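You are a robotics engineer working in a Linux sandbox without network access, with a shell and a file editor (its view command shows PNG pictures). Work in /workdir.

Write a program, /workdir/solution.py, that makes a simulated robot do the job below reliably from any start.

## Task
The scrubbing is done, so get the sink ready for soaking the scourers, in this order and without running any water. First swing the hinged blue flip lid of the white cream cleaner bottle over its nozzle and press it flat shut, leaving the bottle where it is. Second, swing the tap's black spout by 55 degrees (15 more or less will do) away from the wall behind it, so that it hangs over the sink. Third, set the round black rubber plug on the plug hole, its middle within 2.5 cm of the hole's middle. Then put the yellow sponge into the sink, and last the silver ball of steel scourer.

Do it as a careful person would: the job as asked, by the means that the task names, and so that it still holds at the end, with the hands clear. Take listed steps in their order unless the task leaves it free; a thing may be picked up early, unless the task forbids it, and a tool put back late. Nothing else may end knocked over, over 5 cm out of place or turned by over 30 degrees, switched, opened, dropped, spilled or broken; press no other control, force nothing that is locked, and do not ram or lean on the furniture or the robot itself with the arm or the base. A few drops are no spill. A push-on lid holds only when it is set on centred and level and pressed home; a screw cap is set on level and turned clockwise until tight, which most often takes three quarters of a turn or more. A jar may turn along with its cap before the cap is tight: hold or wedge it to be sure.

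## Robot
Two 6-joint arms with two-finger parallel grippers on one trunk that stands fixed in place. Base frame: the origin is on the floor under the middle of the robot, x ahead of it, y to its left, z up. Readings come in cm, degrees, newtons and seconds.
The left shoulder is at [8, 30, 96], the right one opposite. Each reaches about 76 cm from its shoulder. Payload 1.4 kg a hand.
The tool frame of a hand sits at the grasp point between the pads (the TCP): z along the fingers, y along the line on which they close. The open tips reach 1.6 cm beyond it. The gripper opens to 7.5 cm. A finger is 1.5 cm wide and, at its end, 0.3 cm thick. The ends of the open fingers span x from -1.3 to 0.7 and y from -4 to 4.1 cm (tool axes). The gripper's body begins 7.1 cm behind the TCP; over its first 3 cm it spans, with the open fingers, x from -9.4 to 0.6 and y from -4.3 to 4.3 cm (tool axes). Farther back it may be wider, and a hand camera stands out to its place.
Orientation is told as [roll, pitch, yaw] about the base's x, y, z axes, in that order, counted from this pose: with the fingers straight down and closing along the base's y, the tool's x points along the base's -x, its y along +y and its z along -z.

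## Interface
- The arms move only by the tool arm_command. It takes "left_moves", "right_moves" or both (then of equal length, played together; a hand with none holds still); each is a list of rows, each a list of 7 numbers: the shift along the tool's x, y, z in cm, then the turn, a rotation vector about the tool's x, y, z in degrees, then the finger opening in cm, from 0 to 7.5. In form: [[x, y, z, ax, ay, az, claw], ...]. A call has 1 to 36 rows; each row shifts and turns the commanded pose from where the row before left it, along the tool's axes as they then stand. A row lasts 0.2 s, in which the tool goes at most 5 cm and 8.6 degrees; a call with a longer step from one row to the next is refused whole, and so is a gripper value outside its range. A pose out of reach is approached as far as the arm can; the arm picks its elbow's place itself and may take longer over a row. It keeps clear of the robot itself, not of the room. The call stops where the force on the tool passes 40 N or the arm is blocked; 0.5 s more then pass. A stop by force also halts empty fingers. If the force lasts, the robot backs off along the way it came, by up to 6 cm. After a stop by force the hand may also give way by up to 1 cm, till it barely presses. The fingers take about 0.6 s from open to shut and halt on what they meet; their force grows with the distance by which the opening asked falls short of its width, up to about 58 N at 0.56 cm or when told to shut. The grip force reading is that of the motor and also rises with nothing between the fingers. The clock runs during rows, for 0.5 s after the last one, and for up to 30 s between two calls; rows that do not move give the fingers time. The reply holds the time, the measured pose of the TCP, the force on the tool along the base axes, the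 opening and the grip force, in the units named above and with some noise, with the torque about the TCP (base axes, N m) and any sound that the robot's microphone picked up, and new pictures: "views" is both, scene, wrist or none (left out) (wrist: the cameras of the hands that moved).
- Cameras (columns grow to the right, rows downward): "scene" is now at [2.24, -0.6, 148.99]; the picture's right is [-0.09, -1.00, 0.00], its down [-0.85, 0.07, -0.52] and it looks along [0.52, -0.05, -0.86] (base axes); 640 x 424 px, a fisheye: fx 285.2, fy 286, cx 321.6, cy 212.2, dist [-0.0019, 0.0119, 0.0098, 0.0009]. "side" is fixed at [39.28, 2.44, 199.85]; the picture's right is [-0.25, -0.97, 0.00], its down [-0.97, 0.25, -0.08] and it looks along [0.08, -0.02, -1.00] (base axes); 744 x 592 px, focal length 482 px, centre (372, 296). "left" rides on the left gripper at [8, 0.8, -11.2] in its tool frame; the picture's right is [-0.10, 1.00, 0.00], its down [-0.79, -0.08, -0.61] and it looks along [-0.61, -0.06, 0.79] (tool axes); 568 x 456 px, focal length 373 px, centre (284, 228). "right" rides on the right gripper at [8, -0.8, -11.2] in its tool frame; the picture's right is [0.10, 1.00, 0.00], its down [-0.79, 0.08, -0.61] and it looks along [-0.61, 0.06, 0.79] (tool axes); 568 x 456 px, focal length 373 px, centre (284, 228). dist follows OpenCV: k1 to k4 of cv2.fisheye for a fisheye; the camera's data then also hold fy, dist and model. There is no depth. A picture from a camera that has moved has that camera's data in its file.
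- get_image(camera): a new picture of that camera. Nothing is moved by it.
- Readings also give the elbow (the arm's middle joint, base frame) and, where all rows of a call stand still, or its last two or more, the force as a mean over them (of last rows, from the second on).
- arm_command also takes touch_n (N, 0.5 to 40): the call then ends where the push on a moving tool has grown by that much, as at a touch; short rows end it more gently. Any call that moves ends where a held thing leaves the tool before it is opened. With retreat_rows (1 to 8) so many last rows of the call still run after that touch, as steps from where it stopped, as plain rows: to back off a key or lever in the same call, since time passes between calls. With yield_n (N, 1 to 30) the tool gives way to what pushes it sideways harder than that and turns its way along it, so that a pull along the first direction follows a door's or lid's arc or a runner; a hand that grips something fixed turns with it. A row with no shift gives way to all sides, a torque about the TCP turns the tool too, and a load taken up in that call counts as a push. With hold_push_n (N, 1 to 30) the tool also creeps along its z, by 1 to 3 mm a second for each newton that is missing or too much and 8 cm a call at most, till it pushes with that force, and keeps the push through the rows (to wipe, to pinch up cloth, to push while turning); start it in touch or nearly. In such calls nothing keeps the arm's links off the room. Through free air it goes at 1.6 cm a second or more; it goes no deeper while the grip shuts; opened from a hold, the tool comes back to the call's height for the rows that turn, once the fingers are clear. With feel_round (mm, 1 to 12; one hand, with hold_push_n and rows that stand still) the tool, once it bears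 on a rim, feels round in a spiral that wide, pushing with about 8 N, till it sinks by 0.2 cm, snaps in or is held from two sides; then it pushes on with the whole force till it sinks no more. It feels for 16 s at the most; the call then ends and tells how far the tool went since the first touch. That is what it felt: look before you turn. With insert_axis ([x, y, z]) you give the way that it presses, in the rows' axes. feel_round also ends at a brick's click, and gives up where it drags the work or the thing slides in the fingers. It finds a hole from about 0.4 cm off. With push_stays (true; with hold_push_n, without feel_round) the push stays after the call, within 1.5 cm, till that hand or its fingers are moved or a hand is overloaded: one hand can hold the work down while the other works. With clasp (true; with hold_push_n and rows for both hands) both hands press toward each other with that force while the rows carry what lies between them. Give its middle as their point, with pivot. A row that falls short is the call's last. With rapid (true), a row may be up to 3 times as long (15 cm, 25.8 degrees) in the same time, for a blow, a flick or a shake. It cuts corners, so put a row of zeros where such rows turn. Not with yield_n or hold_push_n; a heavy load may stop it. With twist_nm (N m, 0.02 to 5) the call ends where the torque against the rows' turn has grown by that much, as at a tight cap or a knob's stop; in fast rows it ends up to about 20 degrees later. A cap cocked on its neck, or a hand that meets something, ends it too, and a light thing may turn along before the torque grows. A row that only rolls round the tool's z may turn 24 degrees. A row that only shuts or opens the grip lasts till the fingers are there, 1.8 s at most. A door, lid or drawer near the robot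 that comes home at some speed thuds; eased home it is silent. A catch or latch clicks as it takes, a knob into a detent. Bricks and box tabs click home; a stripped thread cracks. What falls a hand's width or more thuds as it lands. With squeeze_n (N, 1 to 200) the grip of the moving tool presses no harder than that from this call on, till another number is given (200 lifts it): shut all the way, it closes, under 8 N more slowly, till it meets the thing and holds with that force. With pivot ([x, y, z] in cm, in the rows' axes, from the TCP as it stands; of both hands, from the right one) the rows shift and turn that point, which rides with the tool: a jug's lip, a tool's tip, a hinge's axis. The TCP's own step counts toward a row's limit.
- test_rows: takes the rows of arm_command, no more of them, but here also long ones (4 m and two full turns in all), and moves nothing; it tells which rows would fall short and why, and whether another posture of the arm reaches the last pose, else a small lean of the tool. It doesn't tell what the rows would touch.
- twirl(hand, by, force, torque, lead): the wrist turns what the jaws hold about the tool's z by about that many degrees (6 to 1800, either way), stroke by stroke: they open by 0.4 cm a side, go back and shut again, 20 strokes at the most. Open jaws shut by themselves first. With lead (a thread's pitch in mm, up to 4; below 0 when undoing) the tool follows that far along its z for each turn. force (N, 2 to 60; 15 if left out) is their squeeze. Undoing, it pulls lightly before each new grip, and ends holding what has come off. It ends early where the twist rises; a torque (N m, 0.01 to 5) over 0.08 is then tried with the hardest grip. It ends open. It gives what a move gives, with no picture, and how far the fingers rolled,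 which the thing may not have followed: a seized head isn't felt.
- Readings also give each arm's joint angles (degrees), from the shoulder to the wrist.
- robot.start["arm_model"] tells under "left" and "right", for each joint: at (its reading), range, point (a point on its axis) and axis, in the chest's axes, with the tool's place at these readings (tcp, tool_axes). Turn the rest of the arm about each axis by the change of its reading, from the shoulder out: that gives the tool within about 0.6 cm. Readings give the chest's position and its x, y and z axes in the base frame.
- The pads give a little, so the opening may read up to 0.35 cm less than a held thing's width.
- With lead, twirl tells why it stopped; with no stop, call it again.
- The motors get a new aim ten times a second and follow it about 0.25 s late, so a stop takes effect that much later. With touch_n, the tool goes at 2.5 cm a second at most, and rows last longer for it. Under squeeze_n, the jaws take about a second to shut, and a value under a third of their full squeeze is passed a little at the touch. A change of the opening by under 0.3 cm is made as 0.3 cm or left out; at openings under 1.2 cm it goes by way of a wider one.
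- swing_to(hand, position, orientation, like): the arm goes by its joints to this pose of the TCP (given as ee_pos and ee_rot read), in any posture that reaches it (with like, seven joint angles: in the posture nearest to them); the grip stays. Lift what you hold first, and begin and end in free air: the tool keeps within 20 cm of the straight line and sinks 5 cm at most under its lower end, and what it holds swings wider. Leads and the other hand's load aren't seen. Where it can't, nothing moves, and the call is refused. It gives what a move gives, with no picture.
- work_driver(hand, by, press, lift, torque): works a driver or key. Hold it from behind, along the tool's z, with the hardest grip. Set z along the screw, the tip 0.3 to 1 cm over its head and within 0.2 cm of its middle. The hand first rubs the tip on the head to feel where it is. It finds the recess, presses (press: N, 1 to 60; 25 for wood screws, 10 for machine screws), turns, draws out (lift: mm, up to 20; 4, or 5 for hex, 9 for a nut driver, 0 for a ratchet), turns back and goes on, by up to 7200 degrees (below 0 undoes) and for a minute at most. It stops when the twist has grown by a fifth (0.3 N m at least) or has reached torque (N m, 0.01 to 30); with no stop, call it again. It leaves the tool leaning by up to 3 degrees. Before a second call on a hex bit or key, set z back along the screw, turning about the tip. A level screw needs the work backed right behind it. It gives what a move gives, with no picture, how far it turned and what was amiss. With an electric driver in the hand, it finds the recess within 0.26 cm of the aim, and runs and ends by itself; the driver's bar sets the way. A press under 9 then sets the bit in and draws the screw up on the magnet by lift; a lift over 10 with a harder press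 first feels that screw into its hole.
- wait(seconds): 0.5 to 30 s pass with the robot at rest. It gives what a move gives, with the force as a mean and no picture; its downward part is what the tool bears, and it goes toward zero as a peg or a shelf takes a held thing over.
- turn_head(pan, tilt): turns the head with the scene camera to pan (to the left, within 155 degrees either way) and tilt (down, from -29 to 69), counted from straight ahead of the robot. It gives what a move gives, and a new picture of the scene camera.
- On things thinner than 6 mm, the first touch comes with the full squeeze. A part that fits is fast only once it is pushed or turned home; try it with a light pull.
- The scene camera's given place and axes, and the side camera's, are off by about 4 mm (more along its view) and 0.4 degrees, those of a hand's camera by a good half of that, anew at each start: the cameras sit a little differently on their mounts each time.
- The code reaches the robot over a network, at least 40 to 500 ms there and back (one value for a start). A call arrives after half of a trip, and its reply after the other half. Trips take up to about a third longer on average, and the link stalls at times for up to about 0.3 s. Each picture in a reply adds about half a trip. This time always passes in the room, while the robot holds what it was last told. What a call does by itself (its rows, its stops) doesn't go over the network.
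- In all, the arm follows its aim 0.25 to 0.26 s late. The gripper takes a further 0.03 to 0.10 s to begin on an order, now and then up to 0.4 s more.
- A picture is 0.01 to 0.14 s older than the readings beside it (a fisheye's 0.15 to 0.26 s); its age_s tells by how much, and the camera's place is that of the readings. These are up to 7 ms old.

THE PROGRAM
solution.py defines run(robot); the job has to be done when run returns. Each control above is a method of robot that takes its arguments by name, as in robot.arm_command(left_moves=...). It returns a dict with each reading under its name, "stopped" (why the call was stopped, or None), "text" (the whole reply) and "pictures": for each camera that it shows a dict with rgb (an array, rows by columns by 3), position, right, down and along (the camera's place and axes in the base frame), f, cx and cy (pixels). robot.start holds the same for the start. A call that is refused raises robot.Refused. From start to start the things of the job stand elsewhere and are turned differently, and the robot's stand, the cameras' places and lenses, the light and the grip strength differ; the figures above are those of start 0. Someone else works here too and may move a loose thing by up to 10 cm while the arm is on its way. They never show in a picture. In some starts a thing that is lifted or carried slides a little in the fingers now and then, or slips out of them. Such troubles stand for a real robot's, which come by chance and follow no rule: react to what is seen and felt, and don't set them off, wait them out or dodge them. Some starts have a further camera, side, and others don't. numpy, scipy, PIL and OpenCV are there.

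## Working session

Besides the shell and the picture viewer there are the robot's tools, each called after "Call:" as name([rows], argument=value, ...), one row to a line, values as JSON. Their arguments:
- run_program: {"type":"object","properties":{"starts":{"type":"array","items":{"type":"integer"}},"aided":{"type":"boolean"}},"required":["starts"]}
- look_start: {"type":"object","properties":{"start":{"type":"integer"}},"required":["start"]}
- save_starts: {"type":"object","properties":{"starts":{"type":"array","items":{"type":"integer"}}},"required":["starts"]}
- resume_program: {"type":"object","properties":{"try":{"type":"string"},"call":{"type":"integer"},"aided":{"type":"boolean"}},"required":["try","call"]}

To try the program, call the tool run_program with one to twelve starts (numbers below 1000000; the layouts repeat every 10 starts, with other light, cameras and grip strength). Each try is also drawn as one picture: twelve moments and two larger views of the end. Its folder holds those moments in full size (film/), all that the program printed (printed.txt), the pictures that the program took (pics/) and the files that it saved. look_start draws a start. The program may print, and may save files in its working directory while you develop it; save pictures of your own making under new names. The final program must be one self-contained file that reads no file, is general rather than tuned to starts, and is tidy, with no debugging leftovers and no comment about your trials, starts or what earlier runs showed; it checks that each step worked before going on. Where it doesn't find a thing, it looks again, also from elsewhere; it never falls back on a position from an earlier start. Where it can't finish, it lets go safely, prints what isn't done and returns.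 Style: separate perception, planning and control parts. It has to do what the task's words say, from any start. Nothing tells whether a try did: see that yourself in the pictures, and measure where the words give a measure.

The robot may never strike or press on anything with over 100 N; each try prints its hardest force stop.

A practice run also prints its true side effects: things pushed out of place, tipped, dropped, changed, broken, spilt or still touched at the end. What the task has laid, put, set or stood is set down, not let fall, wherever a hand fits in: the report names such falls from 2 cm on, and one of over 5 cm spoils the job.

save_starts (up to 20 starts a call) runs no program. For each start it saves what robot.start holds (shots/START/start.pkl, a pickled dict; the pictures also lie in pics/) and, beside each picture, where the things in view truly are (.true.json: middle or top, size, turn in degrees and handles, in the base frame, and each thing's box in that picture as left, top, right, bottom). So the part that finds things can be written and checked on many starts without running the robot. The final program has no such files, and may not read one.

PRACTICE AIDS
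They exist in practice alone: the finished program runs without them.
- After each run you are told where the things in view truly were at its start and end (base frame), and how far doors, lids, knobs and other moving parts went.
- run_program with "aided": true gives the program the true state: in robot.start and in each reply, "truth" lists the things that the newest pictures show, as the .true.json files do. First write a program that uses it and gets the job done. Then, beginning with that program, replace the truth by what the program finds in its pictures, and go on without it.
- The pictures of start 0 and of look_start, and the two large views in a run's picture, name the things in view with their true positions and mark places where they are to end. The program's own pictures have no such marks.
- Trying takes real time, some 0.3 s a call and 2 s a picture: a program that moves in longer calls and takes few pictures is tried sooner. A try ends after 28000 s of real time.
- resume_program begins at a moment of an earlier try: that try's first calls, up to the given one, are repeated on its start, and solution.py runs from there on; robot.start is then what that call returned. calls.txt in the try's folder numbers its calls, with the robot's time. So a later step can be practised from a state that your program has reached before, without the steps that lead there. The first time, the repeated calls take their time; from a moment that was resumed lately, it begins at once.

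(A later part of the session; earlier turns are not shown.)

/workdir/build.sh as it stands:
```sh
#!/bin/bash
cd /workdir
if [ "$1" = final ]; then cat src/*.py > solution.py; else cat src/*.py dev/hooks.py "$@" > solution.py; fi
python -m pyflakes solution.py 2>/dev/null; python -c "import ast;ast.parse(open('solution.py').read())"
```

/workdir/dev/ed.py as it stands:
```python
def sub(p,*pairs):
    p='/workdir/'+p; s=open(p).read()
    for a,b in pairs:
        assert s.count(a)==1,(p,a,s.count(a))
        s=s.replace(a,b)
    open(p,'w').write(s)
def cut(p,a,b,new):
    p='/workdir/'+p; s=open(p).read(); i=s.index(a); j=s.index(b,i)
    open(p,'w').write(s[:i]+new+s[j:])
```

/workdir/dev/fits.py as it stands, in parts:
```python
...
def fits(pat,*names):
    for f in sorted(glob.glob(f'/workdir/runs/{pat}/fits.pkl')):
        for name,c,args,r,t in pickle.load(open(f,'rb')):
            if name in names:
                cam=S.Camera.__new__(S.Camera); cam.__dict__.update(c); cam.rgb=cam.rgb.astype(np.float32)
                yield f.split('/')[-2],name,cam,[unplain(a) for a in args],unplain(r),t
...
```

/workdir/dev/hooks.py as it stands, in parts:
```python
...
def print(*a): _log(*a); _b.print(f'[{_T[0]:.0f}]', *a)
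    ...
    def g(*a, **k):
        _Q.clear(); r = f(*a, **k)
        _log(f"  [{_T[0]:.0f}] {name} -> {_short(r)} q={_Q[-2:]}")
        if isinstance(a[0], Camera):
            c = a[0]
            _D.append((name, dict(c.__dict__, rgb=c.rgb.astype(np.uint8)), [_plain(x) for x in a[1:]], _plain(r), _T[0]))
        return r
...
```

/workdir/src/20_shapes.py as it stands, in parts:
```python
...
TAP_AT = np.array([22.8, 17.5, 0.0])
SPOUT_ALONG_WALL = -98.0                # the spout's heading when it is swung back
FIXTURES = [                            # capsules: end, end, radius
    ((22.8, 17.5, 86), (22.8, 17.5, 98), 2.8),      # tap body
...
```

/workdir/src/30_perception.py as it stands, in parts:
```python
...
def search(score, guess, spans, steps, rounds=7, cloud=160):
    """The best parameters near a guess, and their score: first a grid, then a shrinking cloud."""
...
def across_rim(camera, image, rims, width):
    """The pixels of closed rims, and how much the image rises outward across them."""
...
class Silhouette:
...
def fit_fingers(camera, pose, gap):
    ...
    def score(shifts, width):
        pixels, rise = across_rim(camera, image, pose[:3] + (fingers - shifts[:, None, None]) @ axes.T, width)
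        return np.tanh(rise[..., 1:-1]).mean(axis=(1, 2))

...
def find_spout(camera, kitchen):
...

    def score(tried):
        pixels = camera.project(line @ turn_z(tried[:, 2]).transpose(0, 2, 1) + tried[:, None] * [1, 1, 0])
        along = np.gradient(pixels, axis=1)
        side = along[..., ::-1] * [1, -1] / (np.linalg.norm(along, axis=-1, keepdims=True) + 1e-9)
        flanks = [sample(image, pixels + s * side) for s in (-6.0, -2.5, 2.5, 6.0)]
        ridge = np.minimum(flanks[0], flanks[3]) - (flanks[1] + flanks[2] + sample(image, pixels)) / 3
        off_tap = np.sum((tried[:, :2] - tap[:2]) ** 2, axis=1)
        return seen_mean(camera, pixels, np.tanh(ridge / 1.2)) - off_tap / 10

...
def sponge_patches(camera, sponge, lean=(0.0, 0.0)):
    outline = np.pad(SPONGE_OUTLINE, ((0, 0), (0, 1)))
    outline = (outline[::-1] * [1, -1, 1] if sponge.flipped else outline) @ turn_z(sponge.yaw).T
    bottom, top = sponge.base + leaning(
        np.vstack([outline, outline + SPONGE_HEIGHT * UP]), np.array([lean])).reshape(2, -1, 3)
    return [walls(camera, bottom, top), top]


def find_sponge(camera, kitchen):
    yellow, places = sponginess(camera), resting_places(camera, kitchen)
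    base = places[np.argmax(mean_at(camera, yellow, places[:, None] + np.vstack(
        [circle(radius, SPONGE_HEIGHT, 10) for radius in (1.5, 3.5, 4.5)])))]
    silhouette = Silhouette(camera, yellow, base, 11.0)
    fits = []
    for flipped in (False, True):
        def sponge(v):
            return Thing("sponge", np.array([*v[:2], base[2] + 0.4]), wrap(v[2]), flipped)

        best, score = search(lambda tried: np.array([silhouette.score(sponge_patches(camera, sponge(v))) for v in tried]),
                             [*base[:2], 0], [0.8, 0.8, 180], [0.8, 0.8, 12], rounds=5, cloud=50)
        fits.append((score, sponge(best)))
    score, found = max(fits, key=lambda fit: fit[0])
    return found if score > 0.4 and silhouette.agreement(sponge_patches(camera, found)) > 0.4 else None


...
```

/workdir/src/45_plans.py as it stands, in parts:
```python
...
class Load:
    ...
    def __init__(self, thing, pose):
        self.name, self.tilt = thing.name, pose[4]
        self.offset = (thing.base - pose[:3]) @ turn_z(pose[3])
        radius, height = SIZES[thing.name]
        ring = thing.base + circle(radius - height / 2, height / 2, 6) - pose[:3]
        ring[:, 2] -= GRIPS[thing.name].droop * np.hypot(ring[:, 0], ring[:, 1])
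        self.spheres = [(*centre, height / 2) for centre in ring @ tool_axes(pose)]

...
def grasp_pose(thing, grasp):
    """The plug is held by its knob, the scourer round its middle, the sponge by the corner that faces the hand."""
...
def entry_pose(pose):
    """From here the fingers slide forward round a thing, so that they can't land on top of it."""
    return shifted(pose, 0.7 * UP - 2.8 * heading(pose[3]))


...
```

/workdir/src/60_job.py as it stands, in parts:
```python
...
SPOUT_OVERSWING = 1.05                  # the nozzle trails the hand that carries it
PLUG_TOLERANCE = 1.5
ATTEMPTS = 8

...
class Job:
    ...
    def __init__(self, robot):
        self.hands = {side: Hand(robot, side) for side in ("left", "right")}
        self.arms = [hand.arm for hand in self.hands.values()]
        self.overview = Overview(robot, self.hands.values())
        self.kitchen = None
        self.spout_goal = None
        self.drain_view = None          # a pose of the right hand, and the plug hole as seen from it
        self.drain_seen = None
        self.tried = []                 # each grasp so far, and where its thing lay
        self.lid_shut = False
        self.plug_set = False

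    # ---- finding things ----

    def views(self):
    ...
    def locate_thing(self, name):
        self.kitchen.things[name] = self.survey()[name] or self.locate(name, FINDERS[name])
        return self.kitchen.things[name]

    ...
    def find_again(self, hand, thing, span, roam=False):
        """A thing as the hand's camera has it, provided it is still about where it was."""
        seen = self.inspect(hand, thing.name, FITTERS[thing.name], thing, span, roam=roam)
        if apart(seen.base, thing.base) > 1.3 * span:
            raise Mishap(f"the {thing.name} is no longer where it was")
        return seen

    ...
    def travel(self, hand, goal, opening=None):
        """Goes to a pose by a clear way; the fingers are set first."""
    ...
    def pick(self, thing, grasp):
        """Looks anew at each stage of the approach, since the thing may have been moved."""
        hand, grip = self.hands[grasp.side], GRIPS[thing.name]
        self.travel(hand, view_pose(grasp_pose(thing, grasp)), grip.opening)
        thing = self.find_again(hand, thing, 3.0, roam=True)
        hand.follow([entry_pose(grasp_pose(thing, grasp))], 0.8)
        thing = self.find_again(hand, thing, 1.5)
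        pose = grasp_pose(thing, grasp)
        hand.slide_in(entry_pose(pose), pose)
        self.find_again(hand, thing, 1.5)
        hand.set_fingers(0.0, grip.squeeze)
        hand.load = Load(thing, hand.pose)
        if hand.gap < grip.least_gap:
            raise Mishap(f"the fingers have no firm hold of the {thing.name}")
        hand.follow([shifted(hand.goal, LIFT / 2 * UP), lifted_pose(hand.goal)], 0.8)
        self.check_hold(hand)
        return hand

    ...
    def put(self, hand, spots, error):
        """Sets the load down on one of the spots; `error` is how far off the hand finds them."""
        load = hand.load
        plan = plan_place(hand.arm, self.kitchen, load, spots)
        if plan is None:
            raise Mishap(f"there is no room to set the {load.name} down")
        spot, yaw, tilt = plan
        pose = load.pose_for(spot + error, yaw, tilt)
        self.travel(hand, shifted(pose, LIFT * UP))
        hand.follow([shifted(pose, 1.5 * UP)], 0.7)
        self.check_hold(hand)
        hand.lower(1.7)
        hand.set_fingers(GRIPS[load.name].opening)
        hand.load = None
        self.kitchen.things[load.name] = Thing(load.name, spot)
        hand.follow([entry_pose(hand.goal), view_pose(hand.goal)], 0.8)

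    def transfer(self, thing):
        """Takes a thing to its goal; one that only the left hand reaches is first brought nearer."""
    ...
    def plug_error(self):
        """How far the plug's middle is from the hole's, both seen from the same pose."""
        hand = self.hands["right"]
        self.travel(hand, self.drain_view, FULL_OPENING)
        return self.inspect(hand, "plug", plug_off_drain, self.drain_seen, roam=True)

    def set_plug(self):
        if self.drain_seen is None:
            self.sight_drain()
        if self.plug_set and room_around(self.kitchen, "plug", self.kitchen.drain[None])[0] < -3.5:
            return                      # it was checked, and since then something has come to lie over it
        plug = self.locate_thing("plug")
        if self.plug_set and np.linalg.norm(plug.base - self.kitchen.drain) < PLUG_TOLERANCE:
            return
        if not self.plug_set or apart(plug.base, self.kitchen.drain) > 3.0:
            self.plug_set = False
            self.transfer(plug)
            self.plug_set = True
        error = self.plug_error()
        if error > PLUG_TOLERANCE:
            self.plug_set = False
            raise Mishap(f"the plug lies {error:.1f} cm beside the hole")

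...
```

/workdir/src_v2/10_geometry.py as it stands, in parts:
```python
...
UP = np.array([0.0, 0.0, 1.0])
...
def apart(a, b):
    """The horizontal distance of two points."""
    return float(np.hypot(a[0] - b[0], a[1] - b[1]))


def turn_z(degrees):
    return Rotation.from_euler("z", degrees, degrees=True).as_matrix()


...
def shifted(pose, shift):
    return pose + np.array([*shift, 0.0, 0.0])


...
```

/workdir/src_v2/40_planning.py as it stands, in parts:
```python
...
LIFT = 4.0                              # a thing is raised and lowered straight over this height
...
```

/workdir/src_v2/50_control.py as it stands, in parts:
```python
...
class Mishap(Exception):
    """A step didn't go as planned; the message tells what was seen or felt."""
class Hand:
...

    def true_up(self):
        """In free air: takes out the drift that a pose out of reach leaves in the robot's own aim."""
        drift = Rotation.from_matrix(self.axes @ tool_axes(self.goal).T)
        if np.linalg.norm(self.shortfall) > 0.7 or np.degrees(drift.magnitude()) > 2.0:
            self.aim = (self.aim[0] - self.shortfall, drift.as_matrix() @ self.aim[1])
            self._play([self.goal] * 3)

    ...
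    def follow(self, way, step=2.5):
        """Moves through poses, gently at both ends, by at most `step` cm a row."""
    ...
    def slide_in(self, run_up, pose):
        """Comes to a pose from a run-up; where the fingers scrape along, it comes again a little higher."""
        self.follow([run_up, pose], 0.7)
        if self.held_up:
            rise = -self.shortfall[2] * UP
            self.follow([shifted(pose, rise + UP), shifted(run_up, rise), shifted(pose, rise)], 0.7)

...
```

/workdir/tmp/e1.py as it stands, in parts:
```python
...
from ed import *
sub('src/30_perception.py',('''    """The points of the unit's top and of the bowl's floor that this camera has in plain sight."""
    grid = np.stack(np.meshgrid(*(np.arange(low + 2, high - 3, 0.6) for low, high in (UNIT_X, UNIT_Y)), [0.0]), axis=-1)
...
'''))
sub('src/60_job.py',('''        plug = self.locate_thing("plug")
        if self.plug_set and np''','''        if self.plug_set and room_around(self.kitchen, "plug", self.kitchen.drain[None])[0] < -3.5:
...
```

View /workdir/tmp/m.png

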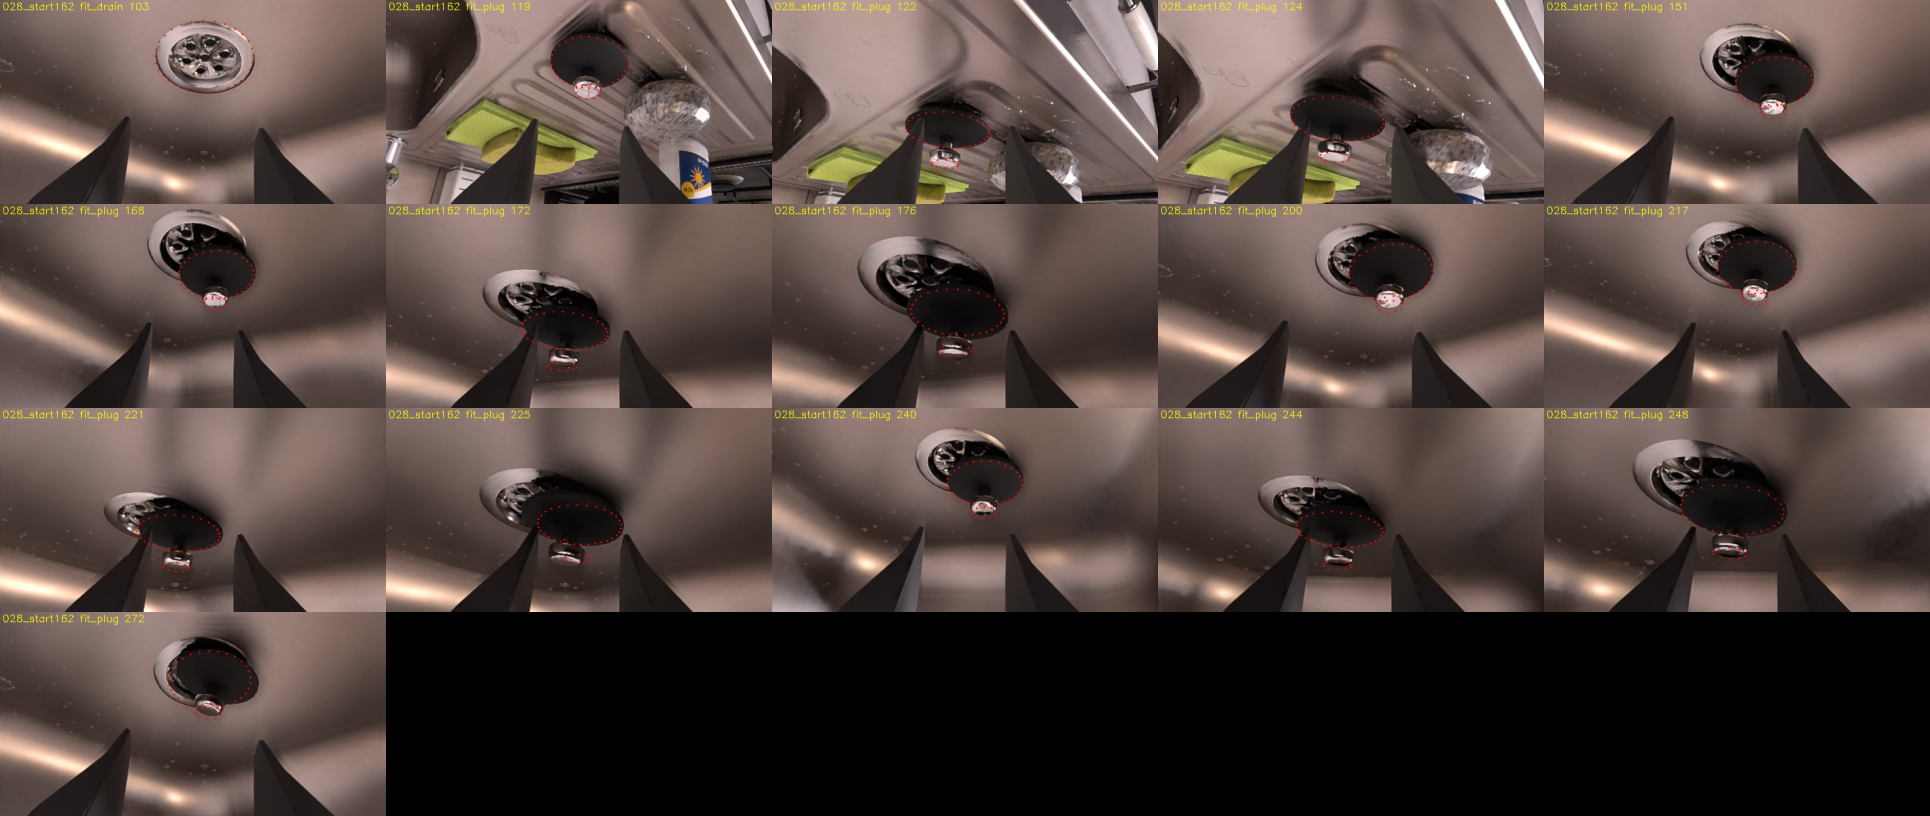

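```bash
cd /workdir && cat > dev/u8.py <<'E'
import re,glob,numpy as np
np.set_printoptions(precision=2,suppress=True,linewidth=170)
num=lambda s:np.array([float(v) for v in s.split()])
A=[];B=[]
for f in sorted(glob.glob('runs/02[25-8]_*/log.txt')):
    L=open(f).read().split('\n')
    H=lambda ls:[(num(m[1]),num(m[2]),float(m[3])) for m in (re.search(r'right \[(.*?)\] short \[(.*?)\] gap ([\d.]+)',l) for l in ls) if m]
    I=[i for i,l in enumerate(L) if 'plan_place' in l and '71.9' in l and 'plan_transfer' not in L[i+1]]
    for i in I:
        h=H(L[i:i+8]); low=[x for x in h if x[2]<3][-1]
        A.append([*h[0][1],*h[1][1],*low[1]])
    for i,l in enumerate(L):
        if 'plan_transfer' in l and "'right'" in l:
            J=[j for j in range(i,min(i+14,len(L))) if 'fit_' in L[j]][:3]
            if len(J)==3 and all(H([L[j-1]]) for j in J): B.append(np.concatenate([H([L[j-1]])[0][1] for j in J]))
for n,M in (('put',np.array(A)),('pick',np.array(B))):
    a,b,c=M[:,:3],M[:,3:6],M[:,6:]
    print(n,len(M),'mean',a.mean(0),b.mean(0),c.mean(0)); r=lambda v:(np.sqrt((v**2).mean(0)),np.abs(v).max(0))
    print(' raw',*r(c),'\n -first',*r(c-a),'\n -second',*r(c-b),'\n -mean',*r(c-(a+b)/2))
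E
python dev/u8.py; grep "right \[ 34" runs/028_start162/log.txt | cut -c1-90; sed -n '/fit_nozzle/,/fit_drain/p' runs/028_start162/log.txt | grep -i "reach" | cut -c1-260
```

```text
put 42 mean [ 0.14 -0.06  0.11] [ 0.22 -0.07  0.16] [ 0.15 -0.09 -0.54]
 raw [0.24 0.21 0.61] [0.74 0.59 1.38] 
 -first [0.16 0.09 0.76] [0.54 0.21 1.87] 
 -second [0.15 0.06 0.77] [0.65 0.16 1.49] 
 -mean [0.13 0.07 0.76] [0.59 0.18 1.68]
pick 128 mean [ 0.04  0.03 -0.04] [ 0.01 -0.02 -0.09] [ 0.01  0.01 -0.16]
 raw [0.16 0.14 0.22] [0.62 0.52 0.47] 
 -first [0.14 0.14 0.16] [0.39 0.35 0.49] 
 -second [0.14 0.14 0.18] [0.37 0.43 0.69] 
 -mean [0.12 0.12 0.15] [0.35 0.27 0.46]
[14] right [ 34.55 -34.28 108.15  -8.3   60.3 ] short [ 0.19  0.23 -0.15] gap 7.5 grip 0.1
[20] right [ 34.58 -34.27 108.23  -8.3   60.4 ] short [ 0.16  0.22 -0.23] gap 7.5 grip 0.1
[62] right [ 34.76 -34.37 107.71  -8.39  59.5 ] short [-0.02  0.32  0.29] gap 7.5 grip 0.0
[65] right [ 34.76 -34.36 107.68  -8.57  59.5 ] short [-0.02  0.31  0.32] gap 6.0 grip 0.1
[95] right [ 34.61 -33.91 107.86  -7.45  59.6 ] short [ 0.13 -0.14  0.14] gap 6.02 grip 0.
[96] right [ 34.6  -33.9  107.85  -7.52  59.5 ] short [ 0.14 -0.15  0.15] gap 7.5 grip 0.2
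[108] right [ 34.42 -33.9  107.75  -7.65  59.6 ] short [ 0.32 -0.15  0.25] gap 7.5 grip 0.
[113] right [ 34.4  -33.9  107.72  -7.65  59.6 ] short [ 0.34 -0.15  0.28] gap 5.0 grip 0.
[159] right [ 34.74 -34.06 107.83  -7.7   59.8 ] short [-0.    0.01  0.17] gap 7.48 grip 0
[163] right [ 34.68 -34.07 107.89  -7.7   60.  ] short [0.06 0.02 0.11] gap 4.98 grip 0.1 
[207] right [ 34.71 -33.85 107.99  -7.41  59.8 ] short [ 0.03 -0.2   0.01] gap 7.48 grip 0
[211] right [ 34.7  -33.82 107.96  -7.4   59.8 ] short [ 0.04 -0.23  0.04] gap 4.96 grip 0
[232] right [ 34.32 -34.12 107.74  -7.26  59.3 ] short [0.42 0.07 0.26] gap 4.96 grip 0.1 
[278] right [ 34.46 -33.74 107.97  -7.53  59.9 ] short [ 0.28 -0.31  0.03] gap 7.48 grip 0
[336] right [ 34.39 -33.84 107.88  -8.03  59.8 ] short [ 0.35 -0.21  0.12] gap 7.5 grip 0.
[382] right [ 34.45 -34.12 108.06  -8.13  59.6 ] short [ 0.29  0.07 -0.06] gap 7.48 grip 0
[86] right [ 65.39 -15.96 101.81 -24.34 101.29] short [-1.07 -0.27 -0.16] gap 6.02 grip 0.1 F [-2.3, -1.6, 0.7]  ["right hand out of reach, approached as far as the arm can: row 1 (row 1: the arm can't take that pose from this posture; short by 0.0 cm and 3.0 
```

```bash
cd /workdir && cat > dev/u9.py <<'E'
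import re,glob,numpy as np
np.set_printoptions(precision=2,suppress=True,linewidth=170)
num=lambda s:np.array([float(v) for v in s.split()])
R=[]
def fr(v,a): a=np.radians(a); return np.array([v[0]*np.cos(a)+v[1]*np.sin(a),-v[0]*np.sin(a)+v[1]*np.cos(a)])
for f in sorted(glob.glob('runs/02[6-8]_*/log.txt')):
    L=open(f).read().split('\n')
    H=lambda ls:[(num(m[1]),num(m[2]),float(m[3])) for m in (re.search(r'right \[(.*?)\] short \[(.*?)\] gap ([\d.]+)',l) for l in ls) if m]
    P=lambda l:num(re.search(r'-> \[(.*?)\]',l)[1])
    d=P([l for l in L if 'fit_drain' in l][0])
    for i in [i for i,l in enumerate(L) if 'plan_place' in l and '71.9' in l and 'plan_transfer' not in L[i+1]]:
        F=[P(l) for l in L[:i] if 'fit_plug' in l][-3:]; g=H(L[:i])[-2][0]
        low=[x for x in H(L[i:i+8]) if x[2]<3][-1]; end=P([l for l in L[i:] if 'fit_plug' in l][0])
        cam=low[0][:3]+np.array([-10*np.cos(np.radians(low[0][3])),-10*np.sin(np.radians(low[0][3])),11])
        end=cam+(end-cam)*(d[2]+.4-cam[2])/(end[2]-cam[2])
        e=fr(end-d,low[0][3]); s=-fr(low[1],low[0][3]); off=fr(F[1]-g[:3],g[3]); third=fr(F[2]-F[1],g[3])
        R.append([*e,*s,*off,*third]); print(f[5:17],'err',e,'short',s,'off',off,'third',third)
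R=np.array(R)
for k in (0,1):
    X=np.c_[R[:,2+k],R[:,4+k],R[:,6+k],np.ones(len(R))]; c=np.linalg.lstsq(X,R[:,k],rcond=None)[0]; print(c,R[:,k].std(),(R[:,k]-X@c).std())
E
python dev/u9.py
```

```text
026_start148 err [ 0.14 -0.16] short [0.08 0.12] off [0.08 0.15] third [-0.22 -0.1 ]
026_start150 err [0.06 0.21] short [-0.04  0.28] off [-0.    0.08] third [-0.14 -0.25]
026_start151 err [-1.07  0.77] short [0.13 0.11] off [ 0.15 -0.05] third [-0.12 -0.12]
026_start152 err [-0.08 -0.07] short [ 0.07 -0.07] off [ 0.28 -0.06] third [-0.02 -0.11]
026_start153 err [0.02 0.12] short [-0.03  0.19] off [ 0.3  -0.13] third [-0.24  0.08]Traceback (most recent call last):
  File "/workdir/dev/u9.py", line 13, in <module>
    low=[x for x in H(L[i:i+8]) if x[2]<3][-1]; end=P([l for l in L[i:] if 'fit_plug' in l][0])
                                                      ~~~~~~~~~~~~~~~~~~~~~~~~~~~~~~~~~~~~~^^^
IndexError: list index out of range
```

```bash
cd /workdir && grep -n "plan_place\|plan_transfer\|fit_plug" runs/026_start153/log.txt | cut -c1-120; sed -i "s/'71.9' in l and/'71.9 ]' in l.replace('71.9]','71.9 ]') and/" dev/u9.py; python dev/u9.py | tail -24
```

```text
63:  [118] plan_place -> (array([ 62.86, -28.56,  71.9 ]), 46.44483667102358, 35) q=[]
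64:  [118] plan_transfer -> Grasp(side='right', yaw=48.465667447828885, tilt=33) q=[]
67:  [130] fit_plug -> [47.65 -0.57 87.22] yaw 0 q=[0.83, 0.67]
69:  [133] fit_plug -> [47.64 -0.54 87.1 ] yaw 0 q=[0.84, 0.61]
71:  [136] fit_plug -> [47.42 -0.67 87.08] yaw 0 q=[0.73, 0.57]
75:  [143] plan_place -> (array([ 62.86, -28.56,  71.9 ]), 46.44483667102358, 35) q=[]
84:  [165] fit_plug -> [ 62.02 -28.4   72.69] yaw 0 q=[0.73, 0.6]
89:  [172] plan_place -> (array([ 71.91, -20.11,  72.3 ]), 38.52910103856651, 50) q=[]
90:  [172] plan_transfer -> Grasp(side='right', yaw=np.float64(31.97710565703065), tilt=45) q=[]
101:  [203] plan_place -> (array([ 71.91, -20.11,  72.3 ]), 38.52910103856651, 50) q=[]
116:  [229] plan_place -> (array([ 69.81, -37.1 ,  72.3 ]), -6.359140085797878, 40) q=[]
117:  [229] plan_transfer -> Grasp(side='right', yaw=43.986164071825215, tilt=36) q=[]
127:  [254] plan_place -> (array([ 69.81, -37.1 ,  72.3 ]), -6.359140085797878, 40) q=[]
026_start151 err [-1.07  0.77] short [0.13 0.11] off [ 0.15 -0.05] third [-0.12 -0.12]
026_start152 err [-0.08 -0.07] short [ 0.07 -0.07] off [ 0.28 -0.06] third [-0.02 -0.11]
026_start153 err [0.02 0.12] short [-0.03  0.19] off [ 0.3  -0.13] third [-0.24  0.08]
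026_start154 err [-0.26  0.02] short [-0.01  0.18] off [0.15 0.13] third [-0.34 -0.21]
026_start155 err [-0.18  0.01] short [0.02 0.34] off [0.26 0.05] third [ 0.09 -0.18]
026_start156 err [-0.2   0.07] short [-0.12 -0.08] off [ 0.09 -0.01] third [-0.18 -0.09]
026_start157 err [-0.36  0.2 ] short [-0.06  0.18] off [ 0.3  -0.04] third [-0.    0.02]
026_start159 err [-0.06  0.23] short [-0.06  0.27] off [ 0.26 -0.25] third [-0.26  0.41]
027_start159 err [0.09 0.13] short [-0.03  0.23] off [ 0.24 -0.24] third [-0.03  0.46]
027_start169 err [-0.61 -0.37] short [0.09 0.09] off [0.11 0.23] third [-0.22 -0.16]
027_start179 err [-0.11  0.23] short [-0.07  0.24] off [0.18 0.05] third [-0.34 -0.19]
028_start161 err [-0.22  0.16] short [-0.04  0.2 ] off [ 0.36 -0.12] third [-0.28 -0.13]
028_start162 err [1.05 2.1 ] short [-0.26  0.89] off [ 0.27 -0.32] third [ 0.85 -0.32]
028_start162 err [-0.18  1.63] short [-0.1   0.79] off [-0.03 -0.45] third [1.03 0.17]
028_start162 err [-0.35  0.48] short [-0.02  0.75] off [-0.2  -0.19] third [-0.01  0.06]
028_start163 err [ 0.07 -0.08] short [0.   0.07] off [ 0.24 -0.09] third [-0.28  0.11]
028_start164 err [-0.16  0.15] short [0.03 0.24] off [0.13 0.08] third [-0.3  -0.25]
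028_start165 err [-0.    0.03] short [0.08 0.18] off [0.12 0.19] third [-0.42 -0.01]
028_start166 err [-0.12  0.29] short [-0.15  0.29] off [0.11 0.03] third [-0.17 -0.06]
028_start167 err [-0.54  0.13] short [-0.27  0.17] off [ 0.31 -0.15] third [0.08 0.01]
028_start168 err [-0.11 -0.02] short [0.07 0.24] off [0.1  0.06] third [-0.23  0.05]
028_start170 err [-0.4  -0.07] short [-0.04  0.24] off [0.16 0.19] third [-0.1  -0.21]
[-0.87  0.38  0.24 -0.22] 0.36052292372287686 0.32656397371561613
[ 0.97 -2.16 -1.18 -0.12] 0.5341349879502317 0.21766177712510915
```

```bash
cd /workdir && python - <<'E'
import sys; sys.path.insert(0,'dev')
from ed import *
sub('src/45_plans.py',
 ('''        self.offset = (thing.base - pose[:3]) @ turn_z(pose[3])
''','''        self.offset = (thing.base - pose[:3]) @ turn_z(pose[3])
        if thing.name != "sponge":      # the fingers bring a round thing to their middle
            self.offset[1] = 0.0
'''))
sub('src/50_control.py',
 ('''    def true_up(self):
''','''    def made_up(self, pose):
        """The goal that brings the hand to a pose close by, if it falls short sideways as it does now."""
        return shifted(pose, self.shortfall * [1, 1, 0])

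    def true_up(self):
'''))
sub('src/60_job.py',
 ('PLUG_TOLERANCE = 1.5\n','PLUG_TOLERANCES = (1.2, 1.5, 1.9)       # for the first try, the second, and those after it\n'),
 ('''        self.plug_set = False

''','''        self.plug_set = False
        self.plug_misses = 0

'''),
 ('''        pose = grasp_pose(thing, grasp)
        hand.slide_in(entry_pose(pose), pose)
        self.find_again(hand, thing, 1.5)
''','''        pose = hand.made_up(grasp_pose(thing, grasp))
        hand.slide_in(entry_pose(pose), pose)
        thing = replace(thing, base=(thing.base + self.find_again(hand, thing, 1.5).base) / 2)
'''),
 ('''        self.travel(hand, shifted(pose, LIFT * UP))
        hand.follow([shifted(pose, 1.5 * UP)], 0.7)
''','''        self.travel(hand, shifted(pose, LIFT * UP))
        hand.follow([shifted(hand.made_up(pose), 1.5 * UP)], 0.7)
'''),
 ('''        plug = self.locate_thing("plug")
        if self.plug_set and np.linalg.norm(plug.base - self.kitchen.drain) < PLUG_TOLERANCE:
''','''        plug = self.locate_thing("plug")
        if self.plug_set and np.linalg.norm(plug.base - self.kitchen.drain) < PLUG_TOLERANCES[1]:
'''),
 ('''        if error > PLUG_TOLERANCE:
            self.plug_set = False
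''','''        if error > PLUG_TOLERANCES[min(self.plug_misses, 2)]:
            self.plug_set = False
            self.plug_misses += 1
'''))
sub('src/20_shapes.py',("SPOUT_ALONG_WALL = -98.0                # the spout's heading when it is swung back\n",""))
sub('src/30_perception.py',
 ('''        pixels, rise = across_rim(camera, image, pose[:3] + (fingers''','''        _, rise = across_rim(camera, image, pose[:3] + (fingers'''),
 ('''        best, score = search(lambda tried: np.array([silhouette.score(sponge_patches(camera, sponge(v))) for v in tried]),
                             [*base[:2], 0], [0.8, 0.8, 180], [0.8, 0.8, 12], rounds=5, cloud=50)
        fits.append((score, sponge(best)))
    score, found = max(fits, key=lambda fit: fit[0])
    return found if score > 0.4 and''','''        def score(tried):
            return np.array([silhouette.score(sponge_patches(camera, sponge(v))) for v in tried])

        best, quality = search(score, [*base[:2], 0], [0.8, 0.8, 180], [0.8, 0.8, 12], rounds=5, cloud=50)
        fits.append((quality, sponge(best)))
    quality, found = max(fits, key=lambda fit: fit[0])
    return found if quality > 0.4 and'''))
s=open('src/45_plans.py').read(); open('src/45_plans.py','w').write('\n\n'+s.lstrip('\n'))
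s=open('src/40_planning.py').read(); open('src/40_planning.py','w').write(s.rstrip('\n')+'\n')
E
python dev/lint.py; ./build.sh; sed -n '/def set_plug/,/def lay_in/p' src/60_job.py
```

```text
unused def run
1717 lines
    def set_plug(self):
        if self.drain_seen is None:
            self.sight_drain()
        if self.plug_set and room_around(self.kitchen, "plug", self.kitchen.drain[None])[0] < -3.5:
            return                      # it was checked, and since then something has come to lie over it
        plug = self.locate_thing("plug")
        if self.plug_set and np.linalg.norm(plug.base - self.kitchen.drain) < PLUG_TOLERANCES[1]:
            return
        if not self.plug_set or apart(plug.base, self.kitchen.drain) > 3.0:
            self.plug_set = False
            self.transfer(plug)
            self.plug_set = True
        error = self.plug_error()
        if error > PLUG_TOLERANCES[min(self.plug_misses, 2)]:
            self.plug_set = False
            self.plug_misses += 1
            raise Mishap(f"the plug lies {error:.1f} cm beside the hole")

    def lay_in_sink(self, name):
```

```bash
cd /workdir && python - <<'E'
import sys; sys.path.insert(0,'dev')
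from ed import *
sub('src/60_job.py',
 ('PLUG_TOLERANCES = (1.2, 1.5, 1.9)       # for the first try, the second, and those after it\n',
  'PLUG_TOLERANCE = 1.9\nPLUG_AIM = 1.2                          # a plug that comes to lie further off is set anew, twice at the most\n'),
 ('        self.plug_misses = 0\n','        self.plug_tries = 0\n'))
cut('src/60_job.py','        plug = self.locate_thing("plug")\n','    def lay_in_sink','''        plug, tolerance = self.locate_thing("plug"), PLUG_TOLERANCE
        if self.plug_set and np.linalg.norm(plug.base - self.kitchen.drain) < tolerance - 0.4:
            return
        if not self.plug_set or apart(plug.base, self.kitchen.drain) > 3.0:
            self.plug_set = False
            self.transfer(plug)
            self.plug_set = True
            self.plug_tries += 1
            tolerance = PLUG_AIM if self.plug_tries < 3 else PLUG_TOLERANCE
        error = self.plug_error()
        if error > tolerance:
            self.plug_set = False
            raise Mishap(f"the plug lies {error:.1f} cm beside the hole")

''')
E
python dev/lint.py; ./build.sh; rm -rf src_v3; cp -r src src_v3
```

```text
unused def run
1719 lines
```

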